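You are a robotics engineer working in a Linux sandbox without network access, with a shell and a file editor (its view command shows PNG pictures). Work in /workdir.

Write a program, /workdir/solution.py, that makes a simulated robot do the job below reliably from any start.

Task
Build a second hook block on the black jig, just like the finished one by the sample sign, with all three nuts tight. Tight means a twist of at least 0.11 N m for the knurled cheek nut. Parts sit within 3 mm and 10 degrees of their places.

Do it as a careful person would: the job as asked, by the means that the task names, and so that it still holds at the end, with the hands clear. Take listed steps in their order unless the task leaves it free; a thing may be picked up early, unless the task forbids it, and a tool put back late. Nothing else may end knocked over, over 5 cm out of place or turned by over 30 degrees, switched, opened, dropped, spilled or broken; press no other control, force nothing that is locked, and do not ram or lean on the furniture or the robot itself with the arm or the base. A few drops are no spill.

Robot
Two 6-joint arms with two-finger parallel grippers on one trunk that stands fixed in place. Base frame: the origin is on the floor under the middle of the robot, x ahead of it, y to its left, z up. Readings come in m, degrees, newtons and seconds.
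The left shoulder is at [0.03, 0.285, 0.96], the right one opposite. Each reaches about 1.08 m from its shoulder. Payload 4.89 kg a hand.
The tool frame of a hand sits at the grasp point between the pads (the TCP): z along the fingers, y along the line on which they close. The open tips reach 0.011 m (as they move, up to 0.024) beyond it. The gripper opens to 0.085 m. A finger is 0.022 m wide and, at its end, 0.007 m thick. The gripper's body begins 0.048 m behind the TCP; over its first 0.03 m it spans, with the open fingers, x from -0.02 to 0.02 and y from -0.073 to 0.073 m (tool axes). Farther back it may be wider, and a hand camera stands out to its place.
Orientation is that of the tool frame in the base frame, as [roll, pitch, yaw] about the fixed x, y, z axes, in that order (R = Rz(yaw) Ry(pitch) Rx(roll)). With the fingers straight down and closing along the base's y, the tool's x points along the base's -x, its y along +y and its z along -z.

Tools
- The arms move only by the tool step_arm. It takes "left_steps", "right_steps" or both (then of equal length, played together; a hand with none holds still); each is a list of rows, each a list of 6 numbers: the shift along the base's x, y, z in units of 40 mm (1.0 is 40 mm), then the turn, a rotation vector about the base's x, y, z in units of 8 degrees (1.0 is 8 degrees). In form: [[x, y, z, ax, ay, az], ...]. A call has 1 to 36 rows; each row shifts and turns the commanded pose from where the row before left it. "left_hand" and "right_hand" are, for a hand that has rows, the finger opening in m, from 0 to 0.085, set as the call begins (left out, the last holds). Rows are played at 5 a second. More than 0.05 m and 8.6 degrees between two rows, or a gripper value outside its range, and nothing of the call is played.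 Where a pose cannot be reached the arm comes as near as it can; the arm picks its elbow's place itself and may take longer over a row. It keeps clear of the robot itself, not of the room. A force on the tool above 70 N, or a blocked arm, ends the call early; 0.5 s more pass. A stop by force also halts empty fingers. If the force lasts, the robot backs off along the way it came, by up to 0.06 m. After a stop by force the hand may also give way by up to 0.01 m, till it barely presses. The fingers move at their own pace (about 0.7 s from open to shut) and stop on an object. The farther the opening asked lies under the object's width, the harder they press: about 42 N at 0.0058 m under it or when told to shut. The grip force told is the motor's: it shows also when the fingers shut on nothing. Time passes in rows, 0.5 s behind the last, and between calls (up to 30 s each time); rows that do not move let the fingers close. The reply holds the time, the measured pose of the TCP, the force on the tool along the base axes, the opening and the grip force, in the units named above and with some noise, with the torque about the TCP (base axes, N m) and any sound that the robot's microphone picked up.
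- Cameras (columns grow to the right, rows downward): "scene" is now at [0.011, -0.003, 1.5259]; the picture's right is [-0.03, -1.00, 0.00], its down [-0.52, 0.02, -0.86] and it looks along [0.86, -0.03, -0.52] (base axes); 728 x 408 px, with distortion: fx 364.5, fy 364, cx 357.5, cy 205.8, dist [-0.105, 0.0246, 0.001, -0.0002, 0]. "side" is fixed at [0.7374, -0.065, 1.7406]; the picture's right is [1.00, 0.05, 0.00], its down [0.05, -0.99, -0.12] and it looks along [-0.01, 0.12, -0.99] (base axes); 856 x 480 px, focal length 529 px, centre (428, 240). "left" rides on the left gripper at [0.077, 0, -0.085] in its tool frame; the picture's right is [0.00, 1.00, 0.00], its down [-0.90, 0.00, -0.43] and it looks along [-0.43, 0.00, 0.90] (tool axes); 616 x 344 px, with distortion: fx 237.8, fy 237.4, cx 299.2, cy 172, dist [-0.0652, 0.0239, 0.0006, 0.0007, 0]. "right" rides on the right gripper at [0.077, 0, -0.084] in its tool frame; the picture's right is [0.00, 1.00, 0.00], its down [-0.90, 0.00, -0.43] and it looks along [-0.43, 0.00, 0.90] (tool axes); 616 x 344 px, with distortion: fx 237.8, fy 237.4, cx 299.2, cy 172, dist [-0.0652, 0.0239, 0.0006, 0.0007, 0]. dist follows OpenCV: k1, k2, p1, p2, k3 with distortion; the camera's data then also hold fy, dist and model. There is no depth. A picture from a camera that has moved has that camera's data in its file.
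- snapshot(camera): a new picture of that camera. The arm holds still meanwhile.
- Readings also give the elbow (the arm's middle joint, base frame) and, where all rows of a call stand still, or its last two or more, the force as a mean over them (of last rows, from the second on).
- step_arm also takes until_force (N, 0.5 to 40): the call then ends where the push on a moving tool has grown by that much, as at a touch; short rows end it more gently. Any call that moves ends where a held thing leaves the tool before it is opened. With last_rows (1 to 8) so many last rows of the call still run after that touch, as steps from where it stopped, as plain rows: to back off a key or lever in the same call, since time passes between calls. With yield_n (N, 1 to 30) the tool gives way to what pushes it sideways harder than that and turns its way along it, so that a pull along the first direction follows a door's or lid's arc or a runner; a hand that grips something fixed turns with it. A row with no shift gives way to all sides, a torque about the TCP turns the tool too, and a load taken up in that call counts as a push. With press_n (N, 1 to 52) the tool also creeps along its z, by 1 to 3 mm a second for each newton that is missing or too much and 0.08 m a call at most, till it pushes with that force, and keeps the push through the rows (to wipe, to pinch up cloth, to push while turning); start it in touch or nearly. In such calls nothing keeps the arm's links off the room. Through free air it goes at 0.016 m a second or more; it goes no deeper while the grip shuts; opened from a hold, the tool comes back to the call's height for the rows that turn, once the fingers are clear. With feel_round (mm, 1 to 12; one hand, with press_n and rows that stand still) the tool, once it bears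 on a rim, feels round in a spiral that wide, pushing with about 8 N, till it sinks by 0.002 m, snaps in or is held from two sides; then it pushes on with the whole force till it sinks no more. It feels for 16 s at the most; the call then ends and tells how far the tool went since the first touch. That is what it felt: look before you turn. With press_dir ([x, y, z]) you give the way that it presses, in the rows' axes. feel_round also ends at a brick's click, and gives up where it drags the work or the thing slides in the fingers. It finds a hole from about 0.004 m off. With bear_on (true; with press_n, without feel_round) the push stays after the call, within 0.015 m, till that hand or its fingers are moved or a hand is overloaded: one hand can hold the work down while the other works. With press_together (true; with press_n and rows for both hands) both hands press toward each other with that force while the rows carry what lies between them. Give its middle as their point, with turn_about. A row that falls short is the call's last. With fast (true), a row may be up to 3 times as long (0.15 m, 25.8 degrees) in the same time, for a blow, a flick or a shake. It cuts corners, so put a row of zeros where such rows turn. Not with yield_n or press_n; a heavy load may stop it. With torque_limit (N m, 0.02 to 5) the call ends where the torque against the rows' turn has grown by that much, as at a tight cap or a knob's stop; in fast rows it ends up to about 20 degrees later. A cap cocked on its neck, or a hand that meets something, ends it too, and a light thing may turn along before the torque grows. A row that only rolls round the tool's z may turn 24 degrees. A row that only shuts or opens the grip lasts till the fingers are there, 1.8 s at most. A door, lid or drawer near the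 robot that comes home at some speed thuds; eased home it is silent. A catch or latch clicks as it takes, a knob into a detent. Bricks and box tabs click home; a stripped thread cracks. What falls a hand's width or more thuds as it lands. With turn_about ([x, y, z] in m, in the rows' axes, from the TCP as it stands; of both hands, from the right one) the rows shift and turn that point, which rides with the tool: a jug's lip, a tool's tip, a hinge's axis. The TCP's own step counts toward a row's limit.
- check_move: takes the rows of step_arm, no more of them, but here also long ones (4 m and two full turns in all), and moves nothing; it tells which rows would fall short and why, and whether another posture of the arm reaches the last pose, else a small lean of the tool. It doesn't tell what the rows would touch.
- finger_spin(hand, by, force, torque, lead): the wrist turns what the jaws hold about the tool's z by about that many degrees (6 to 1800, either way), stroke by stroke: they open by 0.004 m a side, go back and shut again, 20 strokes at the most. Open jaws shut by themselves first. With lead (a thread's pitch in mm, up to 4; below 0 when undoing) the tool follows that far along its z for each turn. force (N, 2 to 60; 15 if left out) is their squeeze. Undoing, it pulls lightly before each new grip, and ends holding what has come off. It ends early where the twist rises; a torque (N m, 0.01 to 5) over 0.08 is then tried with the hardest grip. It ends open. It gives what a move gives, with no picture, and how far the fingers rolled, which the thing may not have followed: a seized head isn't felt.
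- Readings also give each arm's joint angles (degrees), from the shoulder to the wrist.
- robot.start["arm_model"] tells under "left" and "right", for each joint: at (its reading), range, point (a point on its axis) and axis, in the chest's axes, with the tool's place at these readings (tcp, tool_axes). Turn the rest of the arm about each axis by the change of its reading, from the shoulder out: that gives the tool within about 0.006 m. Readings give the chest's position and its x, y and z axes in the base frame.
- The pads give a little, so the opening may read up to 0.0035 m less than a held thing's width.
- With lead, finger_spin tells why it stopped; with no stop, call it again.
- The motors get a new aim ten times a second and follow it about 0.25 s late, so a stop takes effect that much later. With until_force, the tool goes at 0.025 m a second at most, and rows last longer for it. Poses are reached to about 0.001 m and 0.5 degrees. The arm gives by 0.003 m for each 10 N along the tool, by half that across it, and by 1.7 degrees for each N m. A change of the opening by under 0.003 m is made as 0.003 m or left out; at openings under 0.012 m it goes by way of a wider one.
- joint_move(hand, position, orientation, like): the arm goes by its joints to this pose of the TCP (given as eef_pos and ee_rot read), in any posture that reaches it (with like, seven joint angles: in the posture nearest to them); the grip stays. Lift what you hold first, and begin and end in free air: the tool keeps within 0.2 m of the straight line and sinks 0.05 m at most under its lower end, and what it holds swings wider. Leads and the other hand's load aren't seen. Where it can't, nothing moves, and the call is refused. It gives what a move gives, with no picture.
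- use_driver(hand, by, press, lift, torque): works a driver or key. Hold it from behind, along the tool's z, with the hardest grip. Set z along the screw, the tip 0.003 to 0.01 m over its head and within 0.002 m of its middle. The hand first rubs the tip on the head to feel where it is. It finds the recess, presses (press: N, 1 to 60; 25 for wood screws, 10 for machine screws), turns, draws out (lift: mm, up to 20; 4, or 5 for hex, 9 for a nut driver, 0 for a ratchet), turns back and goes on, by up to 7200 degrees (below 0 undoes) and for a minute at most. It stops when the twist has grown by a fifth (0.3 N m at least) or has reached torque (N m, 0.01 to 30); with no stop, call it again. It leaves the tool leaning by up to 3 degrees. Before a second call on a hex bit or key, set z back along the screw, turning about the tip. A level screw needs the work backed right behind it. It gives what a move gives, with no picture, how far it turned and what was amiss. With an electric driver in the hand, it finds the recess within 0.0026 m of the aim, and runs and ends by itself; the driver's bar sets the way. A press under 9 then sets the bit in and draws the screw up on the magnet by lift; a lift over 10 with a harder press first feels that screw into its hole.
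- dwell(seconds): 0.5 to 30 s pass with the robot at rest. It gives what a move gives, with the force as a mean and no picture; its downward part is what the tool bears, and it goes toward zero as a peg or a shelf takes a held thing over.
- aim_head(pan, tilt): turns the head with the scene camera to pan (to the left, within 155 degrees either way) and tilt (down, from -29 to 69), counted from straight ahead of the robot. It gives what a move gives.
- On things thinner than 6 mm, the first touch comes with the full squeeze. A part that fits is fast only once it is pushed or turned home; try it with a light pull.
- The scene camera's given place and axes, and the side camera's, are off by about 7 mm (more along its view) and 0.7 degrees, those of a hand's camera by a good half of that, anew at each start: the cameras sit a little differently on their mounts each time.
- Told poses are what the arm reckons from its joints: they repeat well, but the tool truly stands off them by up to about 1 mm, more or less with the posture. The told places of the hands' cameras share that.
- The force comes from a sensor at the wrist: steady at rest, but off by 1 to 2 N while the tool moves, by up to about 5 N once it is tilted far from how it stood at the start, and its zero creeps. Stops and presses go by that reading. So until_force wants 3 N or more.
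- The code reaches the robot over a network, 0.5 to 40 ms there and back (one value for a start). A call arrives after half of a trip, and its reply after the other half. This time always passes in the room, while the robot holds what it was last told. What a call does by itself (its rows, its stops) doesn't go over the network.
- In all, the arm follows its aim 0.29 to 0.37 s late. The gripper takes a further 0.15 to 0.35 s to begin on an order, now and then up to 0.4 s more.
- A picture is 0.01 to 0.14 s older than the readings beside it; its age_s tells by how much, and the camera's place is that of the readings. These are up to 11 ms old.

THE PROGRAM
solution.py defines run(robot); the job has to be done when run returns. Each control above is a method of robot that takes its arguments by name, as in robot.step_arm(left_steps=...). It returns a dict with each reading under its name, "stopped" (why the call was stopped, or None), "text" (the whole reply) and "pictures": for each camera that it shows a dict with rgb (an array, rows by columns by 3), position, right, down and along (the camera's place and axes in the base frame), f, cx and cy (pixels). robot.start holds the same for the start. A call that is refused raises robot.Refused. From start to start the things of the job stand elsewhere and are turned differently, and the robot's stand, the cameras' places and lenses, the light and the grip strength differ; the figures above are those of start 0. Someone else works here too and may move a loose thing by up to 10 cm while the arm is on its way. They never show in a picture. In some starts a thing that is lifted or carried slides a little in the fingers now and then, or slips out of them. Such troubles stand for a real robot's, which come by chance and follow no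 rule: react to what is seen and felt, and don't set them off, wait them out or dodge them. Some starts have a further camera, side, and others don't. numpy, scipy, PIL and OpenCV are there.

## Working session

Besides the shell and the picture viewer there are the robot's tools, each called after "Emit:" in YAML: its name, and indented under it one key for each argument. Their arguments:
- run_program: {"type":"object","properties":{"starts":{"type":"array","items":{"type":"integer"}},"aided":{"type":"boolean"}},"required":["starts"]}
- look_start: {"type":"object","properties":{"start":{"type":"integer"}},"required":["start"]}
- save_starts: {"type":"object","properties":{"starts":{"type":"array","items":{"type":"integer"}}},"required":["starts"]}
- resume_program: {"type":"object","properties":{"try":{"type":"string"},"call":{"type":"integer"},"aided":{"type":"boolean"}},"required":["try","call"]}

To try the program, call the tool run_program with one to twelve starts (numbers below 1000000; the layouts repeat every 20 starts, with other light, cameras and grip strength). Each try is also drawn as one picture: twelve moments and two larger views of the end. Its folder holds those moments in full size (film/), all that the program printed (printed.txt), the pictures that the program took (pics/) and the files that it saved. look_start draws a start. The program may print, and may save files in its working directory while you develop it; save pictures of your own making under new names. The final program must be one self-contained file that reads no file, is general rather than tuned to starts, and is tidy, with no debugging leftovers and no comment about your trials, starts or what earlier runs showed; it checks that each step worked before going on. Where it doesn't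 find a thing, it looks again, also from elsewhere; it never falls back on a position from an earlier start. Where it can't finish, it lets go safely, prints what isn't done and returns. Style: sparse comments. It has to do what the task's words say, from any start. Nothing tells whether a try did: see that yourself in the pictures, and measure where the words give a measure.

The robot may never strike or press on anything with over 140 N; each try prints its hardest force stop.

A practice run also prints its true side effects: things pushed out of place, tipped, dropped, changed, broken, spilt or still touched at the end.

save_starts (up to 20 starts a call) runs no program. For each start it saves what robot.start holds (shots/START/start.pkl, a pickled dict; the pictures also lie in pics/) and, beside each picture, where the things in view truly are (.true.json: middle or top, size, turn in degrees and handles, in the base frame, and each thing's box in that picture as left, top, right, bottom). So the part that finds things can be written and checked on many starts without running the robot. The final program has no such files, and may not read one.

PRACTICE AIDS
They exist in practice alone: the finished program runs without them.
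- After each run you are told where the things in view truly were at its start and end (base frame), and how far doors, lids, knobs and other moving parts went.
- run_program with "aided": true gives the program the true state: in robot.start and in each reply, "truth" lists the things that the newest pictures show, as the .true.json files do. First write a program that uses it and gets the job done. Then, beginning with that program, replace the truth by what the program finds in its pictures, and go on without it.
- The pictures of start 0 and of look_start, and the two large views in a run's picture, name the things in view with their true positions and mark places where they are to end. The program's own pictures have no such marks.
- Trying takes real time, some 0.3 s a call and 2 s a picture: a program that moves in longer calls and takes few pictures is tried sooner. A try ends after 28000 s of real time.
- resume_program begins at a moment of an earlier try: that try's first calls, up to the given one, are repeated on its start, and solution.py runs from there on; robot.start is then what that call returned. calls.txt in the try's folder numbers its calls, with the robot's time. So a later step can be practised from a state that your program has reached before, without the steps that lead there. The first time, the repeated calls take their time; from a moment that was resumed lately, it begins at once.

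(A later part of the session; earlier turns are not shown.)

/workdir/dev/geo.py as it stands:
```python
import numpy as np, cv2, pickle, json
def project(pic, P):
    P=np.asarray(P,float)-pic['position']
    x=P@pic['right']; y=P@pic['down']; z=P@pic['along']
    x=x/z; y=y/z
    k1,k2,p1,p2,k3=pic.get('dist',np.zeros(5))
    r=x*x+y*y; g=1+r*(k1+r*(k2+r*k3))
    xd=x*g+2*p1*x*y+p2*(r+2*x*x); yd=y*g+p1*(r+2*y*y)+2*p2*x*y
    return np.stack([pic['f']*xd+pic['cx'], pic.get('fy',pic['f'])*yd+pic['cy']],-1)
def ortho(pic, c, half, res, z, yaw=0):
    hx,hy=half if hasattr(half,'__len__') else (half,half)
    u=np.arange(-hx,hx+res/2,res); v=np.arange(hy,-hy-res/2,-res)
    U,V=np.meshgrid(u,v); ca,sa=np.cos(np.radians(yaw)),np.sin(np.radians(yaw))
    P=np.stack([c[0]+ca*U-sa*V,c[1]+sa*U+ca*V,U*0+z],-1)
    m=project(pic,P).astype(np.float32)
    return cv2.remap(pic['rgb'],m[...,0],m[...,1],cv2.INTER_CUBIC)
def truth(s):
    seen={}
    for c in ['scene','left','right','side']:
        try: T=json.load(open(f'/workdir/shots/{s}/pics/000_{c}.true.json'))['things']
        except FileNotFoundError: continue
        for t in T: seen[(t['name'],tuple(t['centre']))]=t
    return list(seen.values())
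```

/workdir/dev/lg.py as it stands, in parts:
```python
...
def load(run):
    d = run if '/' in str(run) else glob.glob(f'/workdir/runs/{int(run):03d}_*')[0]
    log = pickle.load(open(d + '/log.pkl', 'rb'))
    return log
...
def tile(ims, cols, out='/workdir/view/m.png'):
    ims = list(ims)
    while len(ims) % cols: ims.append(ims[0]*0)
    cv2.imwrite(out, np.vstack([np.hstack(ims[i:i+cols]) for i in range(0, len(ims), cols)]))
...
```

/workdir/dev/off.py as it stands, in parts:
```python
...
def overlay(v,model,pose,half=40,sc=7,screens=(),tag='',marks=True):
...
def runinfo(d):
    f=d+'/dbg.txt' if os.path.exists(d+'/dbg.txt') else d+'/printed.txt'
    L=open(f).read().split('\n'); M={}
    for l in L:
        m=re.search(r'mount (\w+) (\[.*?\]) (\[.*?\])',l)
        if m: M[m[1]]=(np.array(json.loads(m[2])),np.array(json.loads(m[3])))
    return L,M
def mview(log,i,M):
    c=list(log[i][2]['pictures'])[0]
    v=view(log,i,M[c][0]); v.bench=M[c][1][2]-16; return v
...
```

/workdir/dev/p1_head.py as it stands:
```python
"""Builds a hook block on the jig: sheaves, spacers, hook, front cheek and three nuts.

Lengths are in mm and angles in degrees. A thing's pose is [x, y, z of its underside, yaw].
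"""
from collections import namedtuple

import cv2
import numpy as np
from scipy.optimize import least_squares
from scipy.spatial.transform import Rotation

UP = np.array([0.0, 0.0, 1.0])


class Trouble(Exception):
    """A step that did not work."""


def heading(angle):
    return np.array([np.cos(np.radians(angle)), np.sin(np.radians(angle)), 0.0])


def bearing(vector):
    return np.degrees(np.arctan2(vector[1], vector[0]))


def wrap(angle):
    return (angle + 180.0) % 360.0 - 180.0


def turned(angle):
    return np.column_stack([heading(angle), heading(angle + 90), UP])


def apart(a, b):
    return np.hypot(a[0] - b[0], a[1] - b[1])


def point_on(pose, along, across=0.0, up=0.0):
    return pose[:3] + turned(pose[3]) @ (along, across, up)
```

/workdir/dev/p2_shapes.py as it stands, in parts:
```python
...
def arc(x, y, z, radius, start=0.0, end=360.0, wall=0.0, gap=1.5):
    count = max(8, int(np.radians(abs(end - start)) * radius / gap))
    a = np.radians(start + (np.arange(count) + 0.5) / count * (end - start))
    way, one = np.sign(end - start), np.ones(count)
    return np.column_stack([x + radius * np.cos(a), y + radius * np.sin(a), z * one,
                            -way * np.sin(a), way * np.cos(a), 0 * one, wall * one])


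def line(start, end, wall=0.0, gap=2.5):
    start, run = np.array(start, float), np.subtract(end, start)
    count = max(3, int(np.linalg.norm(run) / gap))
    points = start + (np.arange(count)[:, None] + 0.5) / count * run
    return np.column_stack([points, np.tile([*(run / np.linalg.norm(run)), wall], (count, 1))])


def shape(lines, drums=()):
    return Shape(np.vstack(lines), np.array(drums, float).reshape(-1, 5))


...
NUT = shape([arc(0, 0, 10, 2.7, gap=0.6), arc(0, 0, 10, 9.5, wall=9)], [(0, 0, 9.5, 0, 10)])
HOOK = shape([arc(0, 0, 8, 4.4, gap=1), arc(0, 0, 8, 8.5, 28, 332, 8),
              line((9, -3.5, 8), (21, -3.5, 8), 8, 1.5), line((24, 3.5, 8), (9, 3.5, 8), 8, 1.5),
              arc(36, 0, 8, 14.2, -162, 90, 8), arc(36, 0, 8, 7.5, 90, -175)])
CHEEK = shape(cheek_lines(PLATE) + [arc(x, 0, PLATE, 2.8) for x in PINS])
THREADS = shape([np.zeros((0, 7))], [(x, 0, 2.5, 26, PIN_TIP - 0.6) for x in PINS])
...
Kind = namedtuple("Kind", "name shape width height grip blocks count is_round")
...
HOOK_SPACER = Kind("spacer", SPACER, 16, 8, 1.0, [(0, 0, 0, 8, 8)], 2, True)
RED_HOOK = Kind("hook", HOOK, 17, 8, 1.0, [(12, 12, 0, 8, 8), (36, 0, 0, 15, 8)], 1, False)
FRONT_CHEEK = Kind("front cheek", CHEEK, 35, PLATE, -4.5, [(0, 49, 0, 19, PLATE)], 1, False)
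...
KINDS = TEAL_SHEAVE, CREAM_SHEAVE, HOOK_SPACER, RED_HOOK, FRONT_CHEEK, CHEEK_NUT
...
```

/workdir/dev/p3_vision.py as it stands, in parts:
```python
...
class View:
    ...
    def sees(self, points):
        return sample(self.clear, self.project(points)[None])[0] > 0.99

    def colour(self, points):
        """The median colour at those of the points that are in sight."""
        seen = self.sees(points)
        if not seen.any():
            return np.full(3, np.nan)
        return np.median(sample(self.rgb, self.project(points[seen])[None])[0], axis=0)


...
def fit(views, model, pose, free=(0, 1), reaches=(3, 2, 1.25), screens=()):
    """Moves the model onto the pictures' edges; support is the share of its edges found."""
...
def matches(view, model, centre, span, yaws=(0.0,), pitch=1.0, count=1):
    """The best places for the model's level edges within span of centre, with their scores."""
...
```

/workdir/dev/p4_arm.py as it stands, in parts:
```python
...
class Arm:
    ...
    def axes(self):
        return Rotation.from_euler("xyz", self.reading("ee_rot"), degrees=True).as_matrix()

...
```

View /workdir/view/m.png

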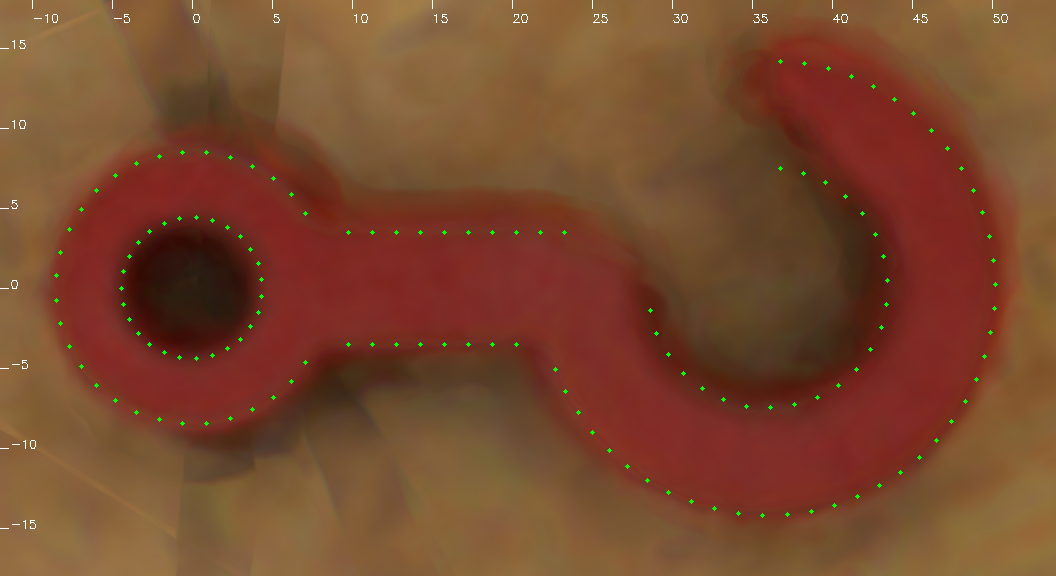

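```bash
cd /workdir; cat > /tmp/h.py <<'E'
import sys; sys.path.insert(0,'dev')
from off import *
ims=[]
for d in sorted(glob.glob('/workdir/runs/01[01]_*')):
    log=load(d); L,M=runinfo(d)
    for l in L:
        m=re.match(r'\[(\d+)\] found hook \S+ (\[.*?\]) (\S+) eye (\[.*\])',l)
        if m:
            n=int(m[1]); pose=np.array(json.loads(m[2]))
            i=[i for i in range(n+1,n+20) if log[i][0]=='snapshot'][0]
            v=mview(log,i,M)
            ims.append(overlay(v,HOOK,pose,(70,55),4,tag=d[-7:],marks=False))
tile(ims,3)
E
python3 /tmp/h.py
```

```text
(no output)
```

View /workdir/view/m.png

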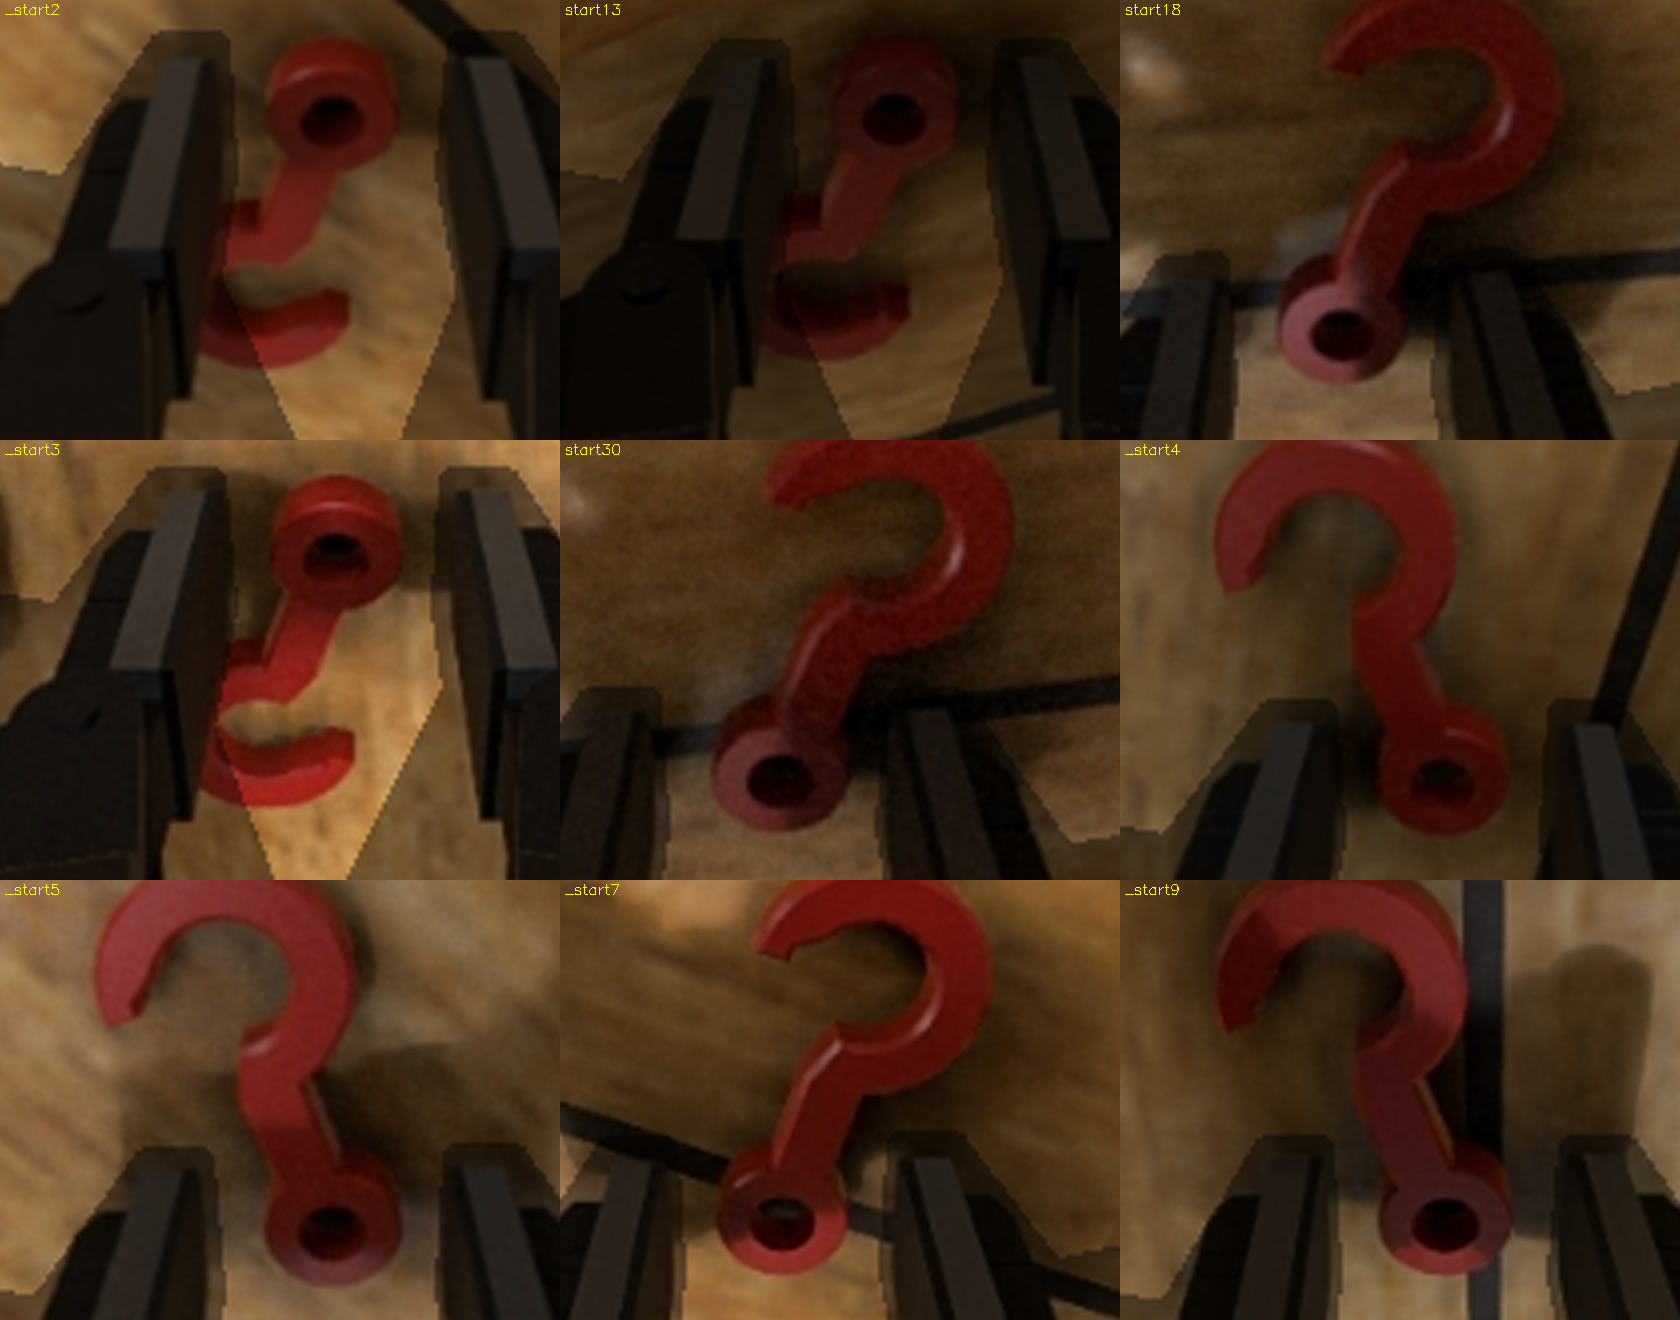

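```bash
cd /workdir; cat > /tmp/h.py <<'E'
import sys; sys.path.insert(0,'dev')
from off import *
S=[]
for d in sorted(glob.glob('/workdir/runs/01[01]_*')):
    log=load(d); L,M=runinfo(d)
    for l in L:
        m=re.match(r'\[(\d+)\] found hook \S+ (\[.*?\]) (\S+) eye (\[.*\])',l)
        if m:
            n=int(m[1]); pose=np.array(json.loads(m[2]))
            i=[i for i in range(n+1,n+20) if log[i][0]=='snapshot'][0]
            tr=[t for t in log[n][2]['truth'] if t['name']=='red hook'][0]
            S.append((d[-7:],[mview(log,n,M),mview(log,i,M)],pose,tr['yaw']))
def model(e,s,c,ro,ri,ty,hole=4.4):
    return shape([arc(0, 0, 8, hole, gap=1), arc(0, 0, 8, e, 30, 330, 8),
              line((9, -s, 8), (21, -s, 8), 8, 1.5), line((23, s, 8), (9, s, 8), 8, 1.5),
              arc(c, 0, 8, ro, -160, 88, 8), arc(c, 0, 8, ri, 30, -175,8),line((c+1,ty,8),(c+ri*.866,ri*.5,8),8,1.5)])
def score(p,show=False):
    m=model(*p); T=[]
    for d,V,pose,yaw in S:
        f=fit(V,m,pose,(0,1,2,3)); T.append(f.support)
        if show: print(d,f.pose-pose,round(wrap(f.pose[3]-yaw),2),round(f.support,3),[round(wrap(fit([v],m,pose).pose[3]-yaw),1) for v in []],[round(wrap(fit([v],m,pose,(0,1,3)).pose[3]-yaw),1) for v in V])
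    return np.mean(T)
p=np.array([8.8,4,36,14.8,7.3,10.3,4.4]); best=score(p); print(best)
for it in range(3):
    for k in range(len(p)):
        for s in (0.3,-0.3) if it<2 else (0.15,-0.15):
            q=p.copy(); q[k]+=s; v=score(q)
            if v>best: best,p=v,q
    print(p,best)
score(p,True)
m=model(*p)
tile([overlay(V[1],m,fit(V,m,pose,(0,1,2,3)).pose,(60,60),4,tag=d) for d,V,pose,_ in S[2:8]],3)
E
python3 /tmp/h.py
```

```text
0.6506350962951125
[ 8.8  4.  36.  14.5  7.6 10.6  4.4] 0.6679271699120037
[ 8.8  4.  36.  14.8  7.9 10.3  4.4] 0.6885489734417063
[ 8.95  4.   36.15 14.8   7.9  10.3   4.4 ] 0.6987525201221577
_start2 [-0.03 -0.2  -0.04  1.2 ] 0.12 0.675 [] [np.float64(0.2), np.float64(-0.8)]
start13 [-0.17  0.11  0.21  0.78] -0.05 0.617 [] [np.float64(0.3), np.float64(-0.8)]
start18 [0.2  0.22 0.48 1.14] 0.54 0.656 [] [np.float64(0.3), np.float64(0.7)]
_start3 [-0.36 -0.04  0.87  0.61] 0.4 0.742 [] [np.float64(0.6), np.float64(-0.2)]
start30 [0.15 0.24 0.66 0.83] -0.19 0.682 [] [np.float64(-0.7), np.float64(-0.1)]
_start4 [ 0.06 -0.16  0.39  1.  ] -0.34 0.68 [] [np.float64(-0.6), np.float64(-0.3)]
_start5 [-0.09  0.26  0.48  0.13] -0.16 0.69 [] [np.float64(0.2), np.float64(0.2)]
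_start7 [0.2  0.14 1.05 1.92] -0.29 0.774 [] [np.float64(-0.9), np.float64(-0.3)]
_start9 [0.2  0.04 0.7  0.55] -0.27 0.773 [] [np.float64(-0.1), np.float64(-0.6)]
```

View /workdir/view/m.png

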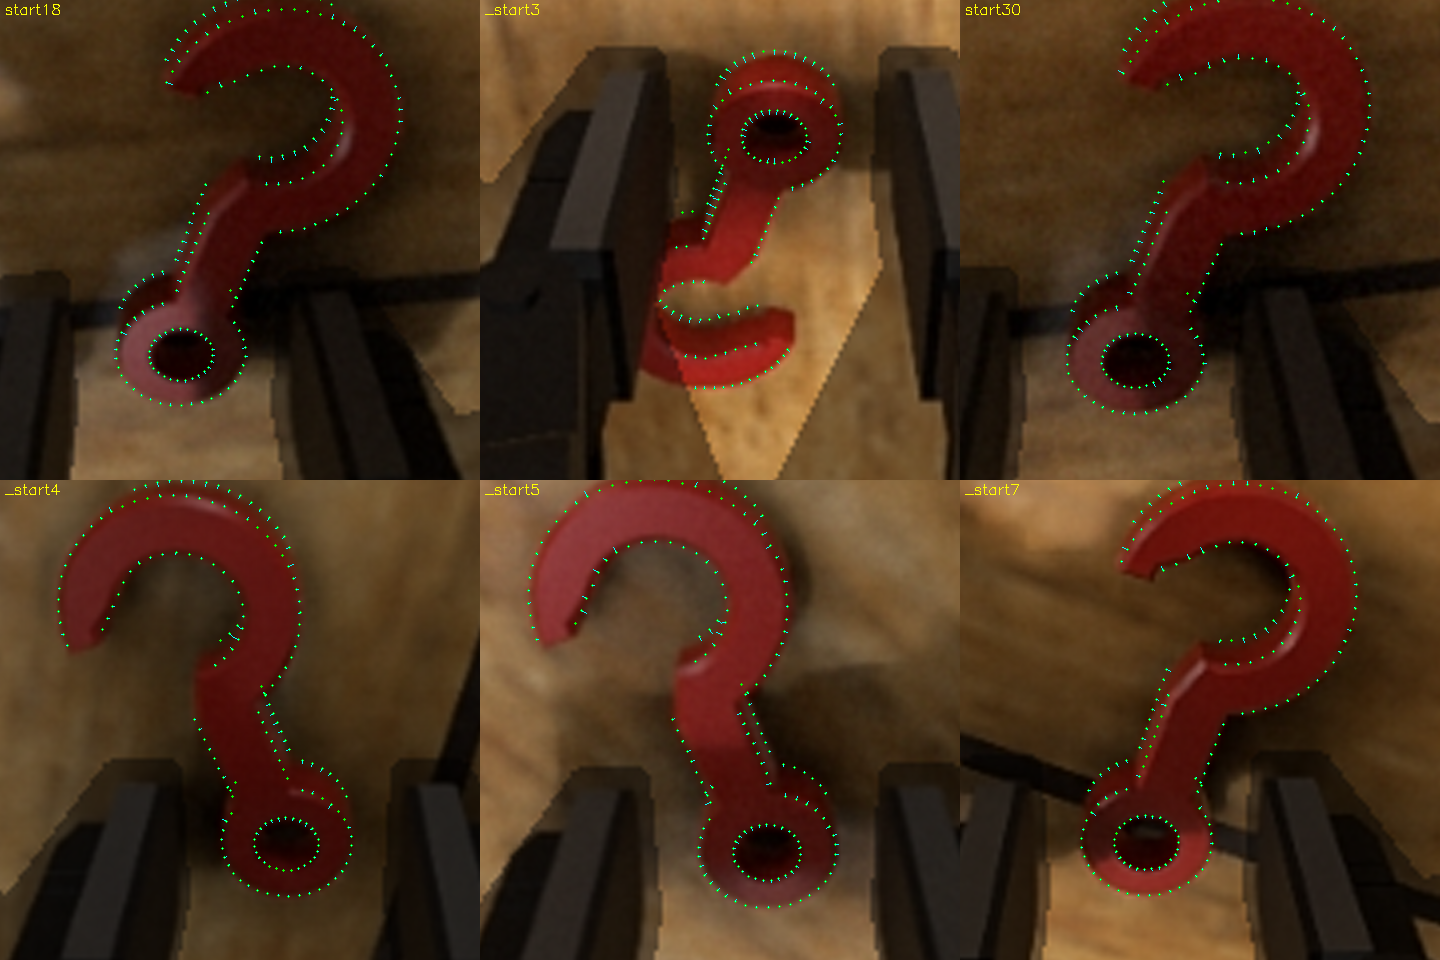

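```bash
cd /workdir; python3 - <<'E'
s=open('dev/p2_shapes.py').read()
a=s.index('HOOK = shape('); b=s.index('CHEEK = shape(')
s=s[:a]+'''HOOK = shape([arc(0, 0, 8, 4.4, gap=1), arc(0, 0, 8, 9, 30, 330, 8),
              line((9, -4, 8), (21, -4, 8), 8, 1.5), line((23, 4, 8), (9, 4, 8), 8, 1.5),
              arc(36, 0, 8, 14.9, -160, 88, 8), line((37, 10.3, 8), (42.9, 4, 8), 8, 1.5),
              arc(36, 0, 8, 7.9, 30, -175, 8)])
'''+s[b:]
s=s.replace('Kind("hook", HOOK, 17, 8','Kind("hook", HOOK, 18, 8').replace('[(12, 12, 0, 8, 8), (36','[(12, 12, 0, 9, 8), (36')
open('dev/p2_shapes.py','w').write(s)
E
python3 dev/lg.py /workdir/runs/011_start9 1 3 - 26:45
```

```text
(no output)
```

View /workdir/view/m.png

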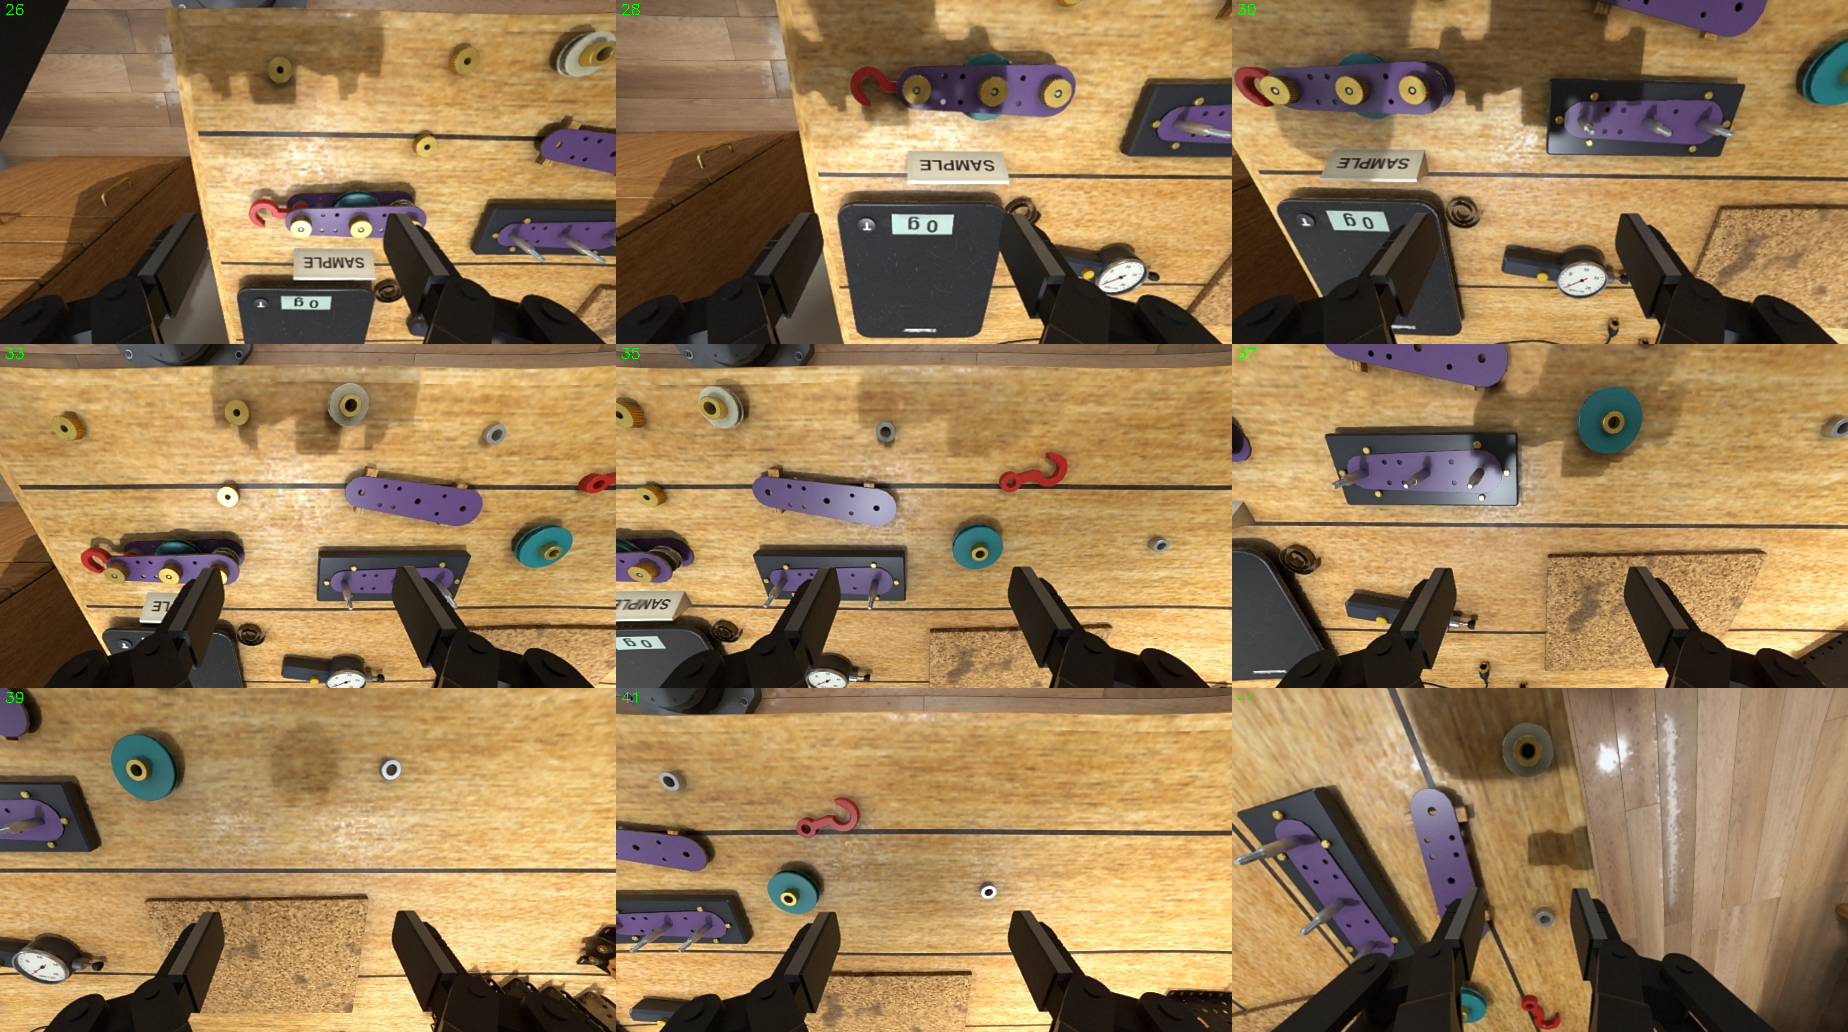

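```bash
cd /workdir; cat > /tmp/s.py <<'E'
import sys,time; sys.path.insert(0,'dev')
from off import *
def truths(log):
    T=[]
    for t in log[0][2]['truth']:
        if 'size' not in t: continue
        pose = np.r_[np.array(t['centre'][:2]) * 1000, t['foot_top_z'][0] * 1000, t['yaw']]
        if t['name'] == 'red hook': pose[:3] = point_on(pose, -22)
        for kind in KINDS:
            if t['name'].endswith(kind.name): T.append((kind,pose))
    return T
FACE={'teal sheave':arc(0,0,15.3,17),'cream sheave':arc(0,0,15.3,12),'spacer':arc(0,0,8,6),'nut':arc(0,0,10,6.2),'hook':arc(36,0,8,11.4,-160,40),'front cheek':line((-40,0,2),(-10,0,2))}
R=[]
for d in sorted(glob.glob('/workdir/runs/011_*')):
    log=load(d); L,M=runinfo(d); T=truths(log)
    idx=[i for i,l in enumerate(log) if l[0]=='snapshot'][11:19]
    V=[mview(log,i,M) for i in idx]; t0=time.time(); jig=M['right'][1]
    for kind in KINDS:
        C=[]
        z=760+(9 if kind is FRONT_CHEEK else 0)
        for v in V:
            c=np.r_[v.eye[:2]+30*v.axes[:2,2]/np.hypot(*v.axes[:2,2]),z]
            pitch={'front cheek':2.0,'hook':1.5,'teal sheave':1.5}.get(kind.name,1.0)
            yaws=(0.,) if kind.is_round else np.arange(0,360,4. if kind is FRONT_CHEEK else 6.)
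            C+=matches(v,kind.shape,c,130,yaws,pitch,kind.count+2)
        C.sort(key=lambda f:-f.support); K=[]
        for f in C:
            if all(apart(f.pose,k.pose)>8 for k in K): K.append(f)
        for f in K[:kind.count+6]:
            mid=f.pose[:3]
            W=sorted([v for v in V if v.sees(kind.shape.lines[:,:3]@turned(f.pose[3]).T+mid).mean()>0.9],key=lambda v:apart(v.eye,mid))[:3]
            if not W: continue
            g=fit(W,kind.shape,f.pose,(0,1) if kind.is_round else (0,1,3))
            sup=[fit([v],kind.shape,g.pose,(0,1),(1.25,)).support for v in W]
            col=np.nanmedian([np.log(v.colour(FACE[kind.name][:,:3]@turned(g.pose[3]).T+g.pose[:3])+8) for v in W],axis=0)
            wood=np.nanmedian([np.log(v.colour(arc(0,0,0,kind.width/2+25)[:,:3]+np.r_[g.pose[:2],760])+8) for v in W],axis=0)
            lab=[(k.name,apart(p,g.pose)) for k,p in T if apart(p,g.pose)<25]
            ok=any(n==kind.name and e<5 for n,e in lab)
            uv=(g.pose[:3]-jig[:3])@turned(jig[3])
            R.append(dict(d=d[-7:],kind=kind.name,ok=ok,rough=f.support,sup=g.support,each=sup,col=col,wood=wood,uv=uv[:2],lab=lab,pose=g.pose))
    print(d,round(time.time()-t0,1),[(k.name,p) for k,p in T if not any(r['ok'] and r['d']==d[-7:] and apart(r['pose'],p)<5 for r in R)], len(T))
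pickle.dump(R,open('/tmp/R.pkl','wb'))
for kind in KINDS:
    print('==',kind.name)
    P=sorted([r for r in R if r['kind']==kind.name and r['ok']],key=lambda r:r['sup'])
    N=sorted([r for r in R if r['kind']==kind.name and not r['ok']],key=lambda r:-r['sup'])
    for r in P[:4]+[None]+N[:9]:
        if r is None: print(' --'); continue
        c=r['col']; w=r['wood']
        print(r['d'],'%.2f %.2f'%(r['rough'],r['sup']),np.array(r['each']),np.array([c[0]-c[1],c[2]-c[1]]),np.array([w[0]-w[1],w[2]-w[1]]),r['uv'].round(),[n for n,e in r['lab']])
E
python3 /tmp/s.py
```

```text
/workdir/runs/011_start13 5.8 [] 9
/workdir/runs/011_start18 5.7 [('teal sheave', array([996.,  45., 760., 122.]))] 9
/workdir/runs/011_start3 5.7 [('nut', array([ 447., -258.,  760.,  124.]))] 9
/workdir/runs/011_start30 5.7 [] 9
/workdir/runs/011_start4 6.1 [] 9
/workdir/runs/011_start5 6.3 [] 9
/workdir/runs/011_start7 6.0 [] 9
/workdir/runs/011_start9 5.7 [] 9
== teal sheave
_start4 0.95 0.57 [0.44 0.89 0.81] [-0.87 -0.01] [ 0.22 -0.48] [-198.  -15.] ['teal sheave']
_start5 0.96 0.67 [0.94 0.7 ] [-0.6  -0.03] [ 0.26 -0.49] [-353.  -31.] ['teal sheave']
start30 0.94 0.69 [0.89 0.9  0.38] [-0.79  0.01] [ 0.3  -0.43] [-201.    8.] ['teal sheave']
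_start3 0.93 0.70 [0.92 0.31 0.93] [-0.64 -0.02] [ 0.25 -0.44] [-258.   16.] ['teal sheave']
 --
start13 0.37 0.50 [0.46 0.54 0.5 ] [ 0.3  -0.54] [ 0.32 -0.55] [-134.   23.] ['cream sheave']
_start7 0.43 0.49 [0.53 0.46] [ 0.26 -0.51] [ 0.3  -0.59] [-303.  -87.] ['cream sheave']
_start9 0.51 0.48 [0.47 0.52] [ 0.22 -0.41] [ 0.21 -0.43] [  62. -172.] ['cream sheave']
_start5 0.43 0.41 [0.49 0.35 0.46] [ 0.2 -0.4] [ 0.26 -0.38] [-276.   36.] ['cream sheave']
start18 0.40 0.39 [0.37 0.51 0.37] [ 0.22 -0.48] [ 0.24 -0.49] [-140.  -33.] ['cream sheave']
_start4 0.34 0.36 [0.4  0.4  0.25] [ 0.28 -0.48] [ 0.26 -0.46] [-117. -170.] ['cream sheave']
_start4 0.38 0.34 [0.43 0.32] [-0.13 -0.08] [ 0.04 -0.14] [262. 104.] []
start30 0.45 0.34 [0.27 0.38 0.39] [0.26 0.26] [ 0.26 -0.35] [225. -25.] []
_start3 0.46 0.34 [0.35 0.3  0.39] [0.24 0.23] [ 0.27 -0.37] [222. -26.] []
== cream sheave
_start3 0.78 0.63 [0.44 0.87 0.81] [ 0.14 -0.21] [ 0.28 -0.52] [-169.    1.] ['cream sheave']
_start4 0.88 0.67 [0.88 0.77 0.34] [ 0.06 -0.21] [ 0.27 -0.44] [-117. -170.] ['cream sheave']
_start5 0.89 0.70 [0.88 0.5  0.79] [ 0.08 -0.2 ] [ 0.24 -0.39] [-275.   36.] ['cream sheave']
start18 0.81 0.70 [0.71 0.86 0.91] [ 0.07 -0.21] [ 0.24 -0.42] [-140.  -33.] ['cream sheave']
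 --
_start9 0.62 0.53 [0.54 0.49 0.57] [-0.61  0.02] [ 0.21 -0.39] [-152.  -40.] ['teal sheave']
start13 0.59 0.51 [0.55 0.47 0.57] [-0.41 -0.16] [ 0.26 -0.47] [-212.  -23.] ['teal sheave']
_start7 0.60 0.48 [0.56 0.52 0.58] [-0.71 -0.1 ] [ 0.29 -0.48] [-173.   10.] ['teal sheave']
_start3 0.60 0.47 [0.57 0.24 0.58] [-0.56 -0.02] [ 0.25 -0.4 ] [-258.   16.] ['teal sheave']
_start5 0.63 0.45 [0.55 0.59 0.38] [-0.32 -0.09] [ 0.25 -0.44] [-353.  -31.] ['teal sheave']
start30 0.57 0.44 [0.5  0.51 0.26] [-0.81 -0.01] [ 0.3  -0.41] [-201.    8.] ['teal sheave']
_start4 0.57 0.36 [0.18 0.54 0.55] [-0.83 -0.02] [ 0.24 -0.47] [-199.  -15.] ['teal sheave']
_start9 0.54 0.35 [0.19 0.5  0.34] [ 0.19 -0.46] [ 0.22 -0.49] [-345.  -47.] ['spacer']
start13 0.53 0.33 [0.43 0.34 0.24] [ 0.3 -0.5] [ 0.29 -0.63] [-107. -119.] ['spacer']
== spacer
_start5 0.96 0.70 [0.91 0.88] [0.03 0.  ] [ 0.28 -0.47] [ 190. -131.] ['spacer']
_start4 0.94 0.71 [0.95 0.92 0.43] [ 0.01 -0.04] [ 0.22 -0.38] [-272.  -13.] ['spacer']
start18 0.96 0.72 [0.76 0.95 0.93] [-0.01  0.  ] [ 0.22 -0.4 ] [-208.  -15.] ['spacer']
start13 0.98 0.72 [0.98 0.99 0.27] [ 0.03 -0.06] [ 0.3 -0.6] [-77. -75.] ['spacer']
 --
start13 0.90 0.53 [0.85 0.34 0.42] [ 0.11 -0.42] [ 0.31 -0.54] [-137.   29.] ['cream sheave']
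_start7 0.91 0.51 [0.35 0.89 0.32] [ 0.19 -0.51] [ 0.28 -0.57] [-306.  -80.] ['cream sheave']
_start5 0.94 0.49 [0.89 0.25 0.39] [ 0.12 -0.2 ] [ 0.24 -0.38] [-275.   44.] ['cream sheave']
start30 0.79 0.48 [0.37 0.5  0.4 ] [ 1.13 -0.16] [ 0.32 -0.46] [-188.  -99.] ['hook']
start18 0.80 0.48 [0.41 0.53 0.5 ] [ 0.87 -0.05] [ 0.23 -0.41] [-139.  -98.] ['hook']
_start5 0.79 0.47 [0.45 0.39 0.61] [ 0.89 -0.06] [ 0.25 -0.43] [-221.   -0.] ['hook']
_start3 0.56 0.46 [0.68 0.46 0.44] [-0.02 -0.04] [ 0.21 -0.03] [277. 110.] []
start30 0.90 0.46 [0.79 0.31 0.45] [ 0.16 -0.24] [ 0.31 -0.49] [-127.   45.] ['cream sheave']
_start9 0.79 0.45 [0.46 0.48 0.55] [ 1.13 -0.12] [ 0.23 -0.48] [-177. -106.] ['hook']
== hook
_start5 0.84 0.52 [0.71 0.64 0.56] [ 1.08 -0.16] [ 0.25 -0.52] [-221.   -0.] ['hook']
_start4 0.89 0.59 [0.87 0.76 0.24] [ 0.99 -0.17] [ 0.26 -0.54] [-312.  -82.] ['hook']
_start3 0.88 0.60 [0.43 0.76 0.82] [ 1.06 -0.08] [ 0.33 -0.45] [-141. -164.] ['hook']
start13 0.80 0.64 [0.65 0.63] [ 1.25 -0.27] [ 0.34 -0.59] [-331. -174.] ['hook']
 --
_start9 0.48 0.45 [0.33 0.49 0.47] [ 0.22 -0.44] [ 0.21 -0.44] [-352.  -36.] ['spacer']
_start7 0.50 0.43 [0.44 0.44] [ 0.26 -0.53] [ 0.28 -0.53] [-219.  -62.] ['spacer']
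start18 0.44 0.41 [0.44 0.47 0.4 ] [ 0.91 -0.04] [ 0.25 -0.4 ] [-122. -113.] ['hook']
_start3 0.59 0.40 [0.56 0.39 0.3 ] [ 0.85 -0.07] [ 0.26 -0.21] [281. -17.] []
start18 0.49 0.40 [0.39 0.45 0.37] [ 0.19 -0.38] [ 0.21 -0.37] [-107.   17.] ['spacer']
_start4 0.56 0.38 [0.48 0.38 0.32] [ 0.79 -0.38] [ 0.21 -0.28] [281. -14.] []
_start7 0.56 0.37 [0.49 0.35 0.29] [ 1.1  -0.54] [ 0.26 -0.5 ] [279. -23.] []
_start4 0.46 0.37 [0.47 0.28 0.37] [ 0.25 -0.49] [ 0.22 -0.48] [-116.    7.] ['spacer']
start30 0.47 0.36 [0.44 0.33 0.33] [ 0.32 -0.47] [ 0.3 -0.5] [-127.   45.] ['cream sheave']
== front cheek
_start4 0.79 0.63 [0.89 0.81] [0.15 0.27] [ 0.22 -0.35] [ -31. -105.] ['front cheek']
_start5 0.81 0.65 [0.9  0.65] [0.22 0.32] [ 0.28 -0.33] [ -13. -106.] ['front cheek']
start13 0.80 0.66 [0.74 0.87] [0.25 0.28] [ 0.27 -0.44] [ 35. -88.] ['front cheek']
_start3 0.81 0.68 [0.68 0.88 0.9 ] [0.21 0.29] [ 0.28 -0.32] [-96. -90.] ['front cheek']
 --
start13 0.52 0.46 [0.61 0.46] [0.22 0.23] [ 0.19 -0.11] [1. 1.] []
_start7 0.43 0.46 [0.47 0.5 ] [ 0.29 -0.48] [ 0.29 -0.49] [-255.   71.] []
_start9 0.43 0.45 [0.47 0.46 0.51] [ 0.23 -0.42] [ 0.22 -0.41] [-256.   69.] []
_start9 0.43 0.44 [0.45 0.44] [ 0.22 -0.38] [ 0.21 -0.4 ] [-201.   69.] []
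_start3 0.41 0.44 [0.44] [ 0.3  -0.46] [ 0.31 -0.49] [-193.   68.] []
_start7 0.61 0.43 [0.49 0.66 0.19] [0.36 0.36] [ 0.29 -0.01] [-1.  1.] []
_start3 0.41 0.43 [0.43 0.44] [ 0.32 -0.47] [ 0.29 -0.38] [-242.   66.] []
_start4 0.59 0.41 [0.32 0.66 0.21] [0.22 0.4 ] [ 0.16 -0.09] [-2.  1.] []
start30 0.41 0.41 [0.45 0.44 0.44] [ 0.29 -0.49] [ 0.29 -0.45] [-277.   66.] []
== nut
_start5 0.83 0.49 [0.62 0.83 0.43] [ 0.24 -0.71] [ 0.28 -0.5 ] [  87. -135.] ['nut']
_start5 0.95 0.55 [0.64 0.82 0.41] [ 0.22 -0.69] [ 0.26 -0.5 ] [110. -61.] ['nut']
start18 0.84 0.58 [0.85 0.59 0.57] [ 0.18 -0.66] [ 0.25 -0.54] [  44. -168.] ['nut']
start13 0.96 0.58 [0.84 0.52 0.66] [ 0.18 -0.69] [ 0.24 -0.46] [134. -81.] ['nut']
 --
_start7 0.84 0.48 [0.62 0.34] [ 0.19 -0.67] [ 0.29 -0.58] [-304.  -83.] ['cream sheave']
_start9 0.79 0.47 [0.43 0.51 0.53] [ 0.02 -0.1 ] [ 0.2  -0.46] [-352.  -38.] ['spacer']
_start5 0.86 0.46 [0.5  0.33 0.64] [ 0.08 -0.23] [ 0.23 -0.38] [-275.   45.] ['cream sheave']
_start3 0.75 0.44 [0.39 0.47 0.43] [ 0.08 -0.03] [ 0.28 -0.43] [-236.  -99.] ['spacer']
start30 0.83 0.43 [0.48 0.25 0.65] [ 0.1  -0.41] [ 0.3  -0.48] [-126.   46.] ['cream sheave']
_start3 0.80 0.42 [0.6  0.47 0.34] [ 0.2  -0.29] [ 0.29 -0.56] [-172.    5.] ['cream sheave']
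_start3 0.81 0.42 [0.45 0.41 0.41] [ 0.05 -0.07] [ 0.27 -0.36] [-206.  -48.] ['spacer']
_start5 0.84 0.42 [0.44 0.45] [ 0.1  -0.05] [ 0.28 -0.47] [ 190. -129.] ['spacer']
start18 0.83 0.41 [0.4  0.39 0.41] [ 0.07 -0.05] [ 0.23 -0.39] [-207.  -14.] ['spacer']
```

```bash
cd /workdir; grep -n -B4 -A2 TROUBLE runs/011_*/printed.txt | cut -c1-260 | sed 's/runs.011_//; s/.printed.txt//' | head -60; cat /tmp/a.py
```

```text
start13-75-[173] found nut 0.8500000238418579 [683.63, 118.7, 758.97, -36.0] 0.8 eye [9.02, -0.62, -174.68]
start13-76-[177] close [-1.17, -0.05, 0.0] 0.62 both [0.1, -0.05, -1.68]
start13-77-[178] touch True 759.64 758.97
start13-78-[181] gripped 20.0 top [0.27, 0.03, 26.03] held [-0.55, -0.15, 26.03] 0.0 0.81 z 0.19
start13:79:[182] !!! TROUBLE stopped in row 6 (left hand): the held thing left the tool; the commanded pose is now the measured one [684.0, 118.6, 846.2] 11.2 0.0 598]
start13-80-chest axes: [[1.0, 0.0, 0.0], [0.0, 1.0, 0.0], [0.0, 0.0, 1.0]]
start13-81-head pan, tilt: [10.3, 44.4]
--
start5-85-[199] found nut 0.949999988079071 [413.97, -163.57, 760.84, -5.0] 0.89 eye [11.71, 1.26, -168.43]
start5-86-[203] close [-1.14, -0.11, -0.0] 0.52 both [0.09, -0.01, -1.5]
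start5-87-[204] touch True 759.98 760.84
start5-88-[207] gripped 20.0 top [0.66, -0.79, 24.16] held [-0.51, -0.21, 24.16] 0.0 0.73 z -0.14
start5:89:[208] !!! TROUBLE stopped in row 7 (right hand): the held thing left the tool; the commanded pose is now the measured one [413.7, -163.2, 845.7] 10.3 0.1 99]
start5-90-chest axes: [[1.0, 0.0, 0.0], [0.0, 1.0, 0.0], [0.0, 0.0, 1.0]]
start5-91-head pan, tilt: [-4.4, 49.9]
--
start7-23-[63] placed [1.35, -0.48, 0.0, 0.0] 0.82
start7-24-[63] === plan teal sheave 1.15 left (np.float64(180.0), 0) 15.0
start7-25-[65] found teal sheave 0.9700000286102295 [846.42, 224.72, 758.82, 28.0] 0.96 eye [4.07, -2.05, -173.08]
start7-26-[68] close [0.95, -0.18, 0.0] 0.12 both [-0.01, -0.0, -0.61]
start7:27:[68] !!! TROUBLE gone [846.6, 224.9, 786.5] 64.8 0.2 taken
start7-28-[73] [('large teal sheave', [0.903, 0.274, 0.772], [0.05, 0.05, 0.024], 28.0)]
start7-29-[73] === plan teal sheave 1.13 left (np.float64(195.0), 0) 0.0
--
start9-87-[201] found nut 0.8899999856948853 [422.86, 49.82, 759.19, 87.0] 0.89 eye [10.18, -3.27, -167.89]
start9-88-[204] close [-0.64, 0.32, -0.0] 0.76 both [0.06, 0.17, -0.86]
start9-89-[205] touch True 759.98 759.19
start9-90-[208] gripped 20.0 top [-1.0, 0.6, 25.91] held [-0.75, 0.57, 25.91] 0.0 0.85 z -0.05
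start9:91:[209] !!! TROUBLE stopped in row 6 (left hand): the held thing left the tool; the commanded pose is now the measured one [422.3, 50.1, 847.7] 11.2 0.1 9599]
start9-92-chest axes: [[1.0, 0.0, 0.0], [0.0, 1.0, 0.0], [0.0, 0.0, 1.0]]
start9-93-head pan, tilt: [3.4, 52.5]
import sys,pickle,glob,time; sys.path.insert(0,'/workdir'); sys.path.insert(0,'/workdir/dev')
from solution import *
import geo
for s in range(20):
    class R: start=pickle.load(open(f'/workdir/shots/{s}/start.pkl','rb'))
    R.start['truth']=geo.truth(s)
    j=Job(R); j.calibrate=lambda a:0; j.survey=lambda:0; j.park=lambda a:0
    out=[]
    def pick(t,g): j.loose.remove(t); out.append(f'{g.arm.name[0]}{g.lean}/{g.yaw:.0f}')
    def put(h,seat,t): j.done.append(seat)
    def stage(thing,seat):
        spots = sorted(j.free_spots(), key=lambda s: max(apart(s, arm.foot) for arm in j.rig.arms))[:3]
        plan = best_transfer(j.rig.arms, thing.kind, thing.pose, spots, (0, 8, -8, 16, -16, 24, -24, 32, -32, 40, -40), j.blocks(thing), j.safe_height, True)
        out.append(f'[stage {plan.grasp.arm.name[0]}{plan.grasp.lean}/{plan.grasp.yaw:.0f}]'); thing.pose=plan.goal
    j.pick,j.put,j.stage=pick,put,stage
    import solution; solution.dbg=lambda *a:0
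    t=time.time()
    try: j.run()
    except Exception as e: out.append(repr(e)[:60])
    print(s,' '.join(out),round(time.time()-t,1))
```

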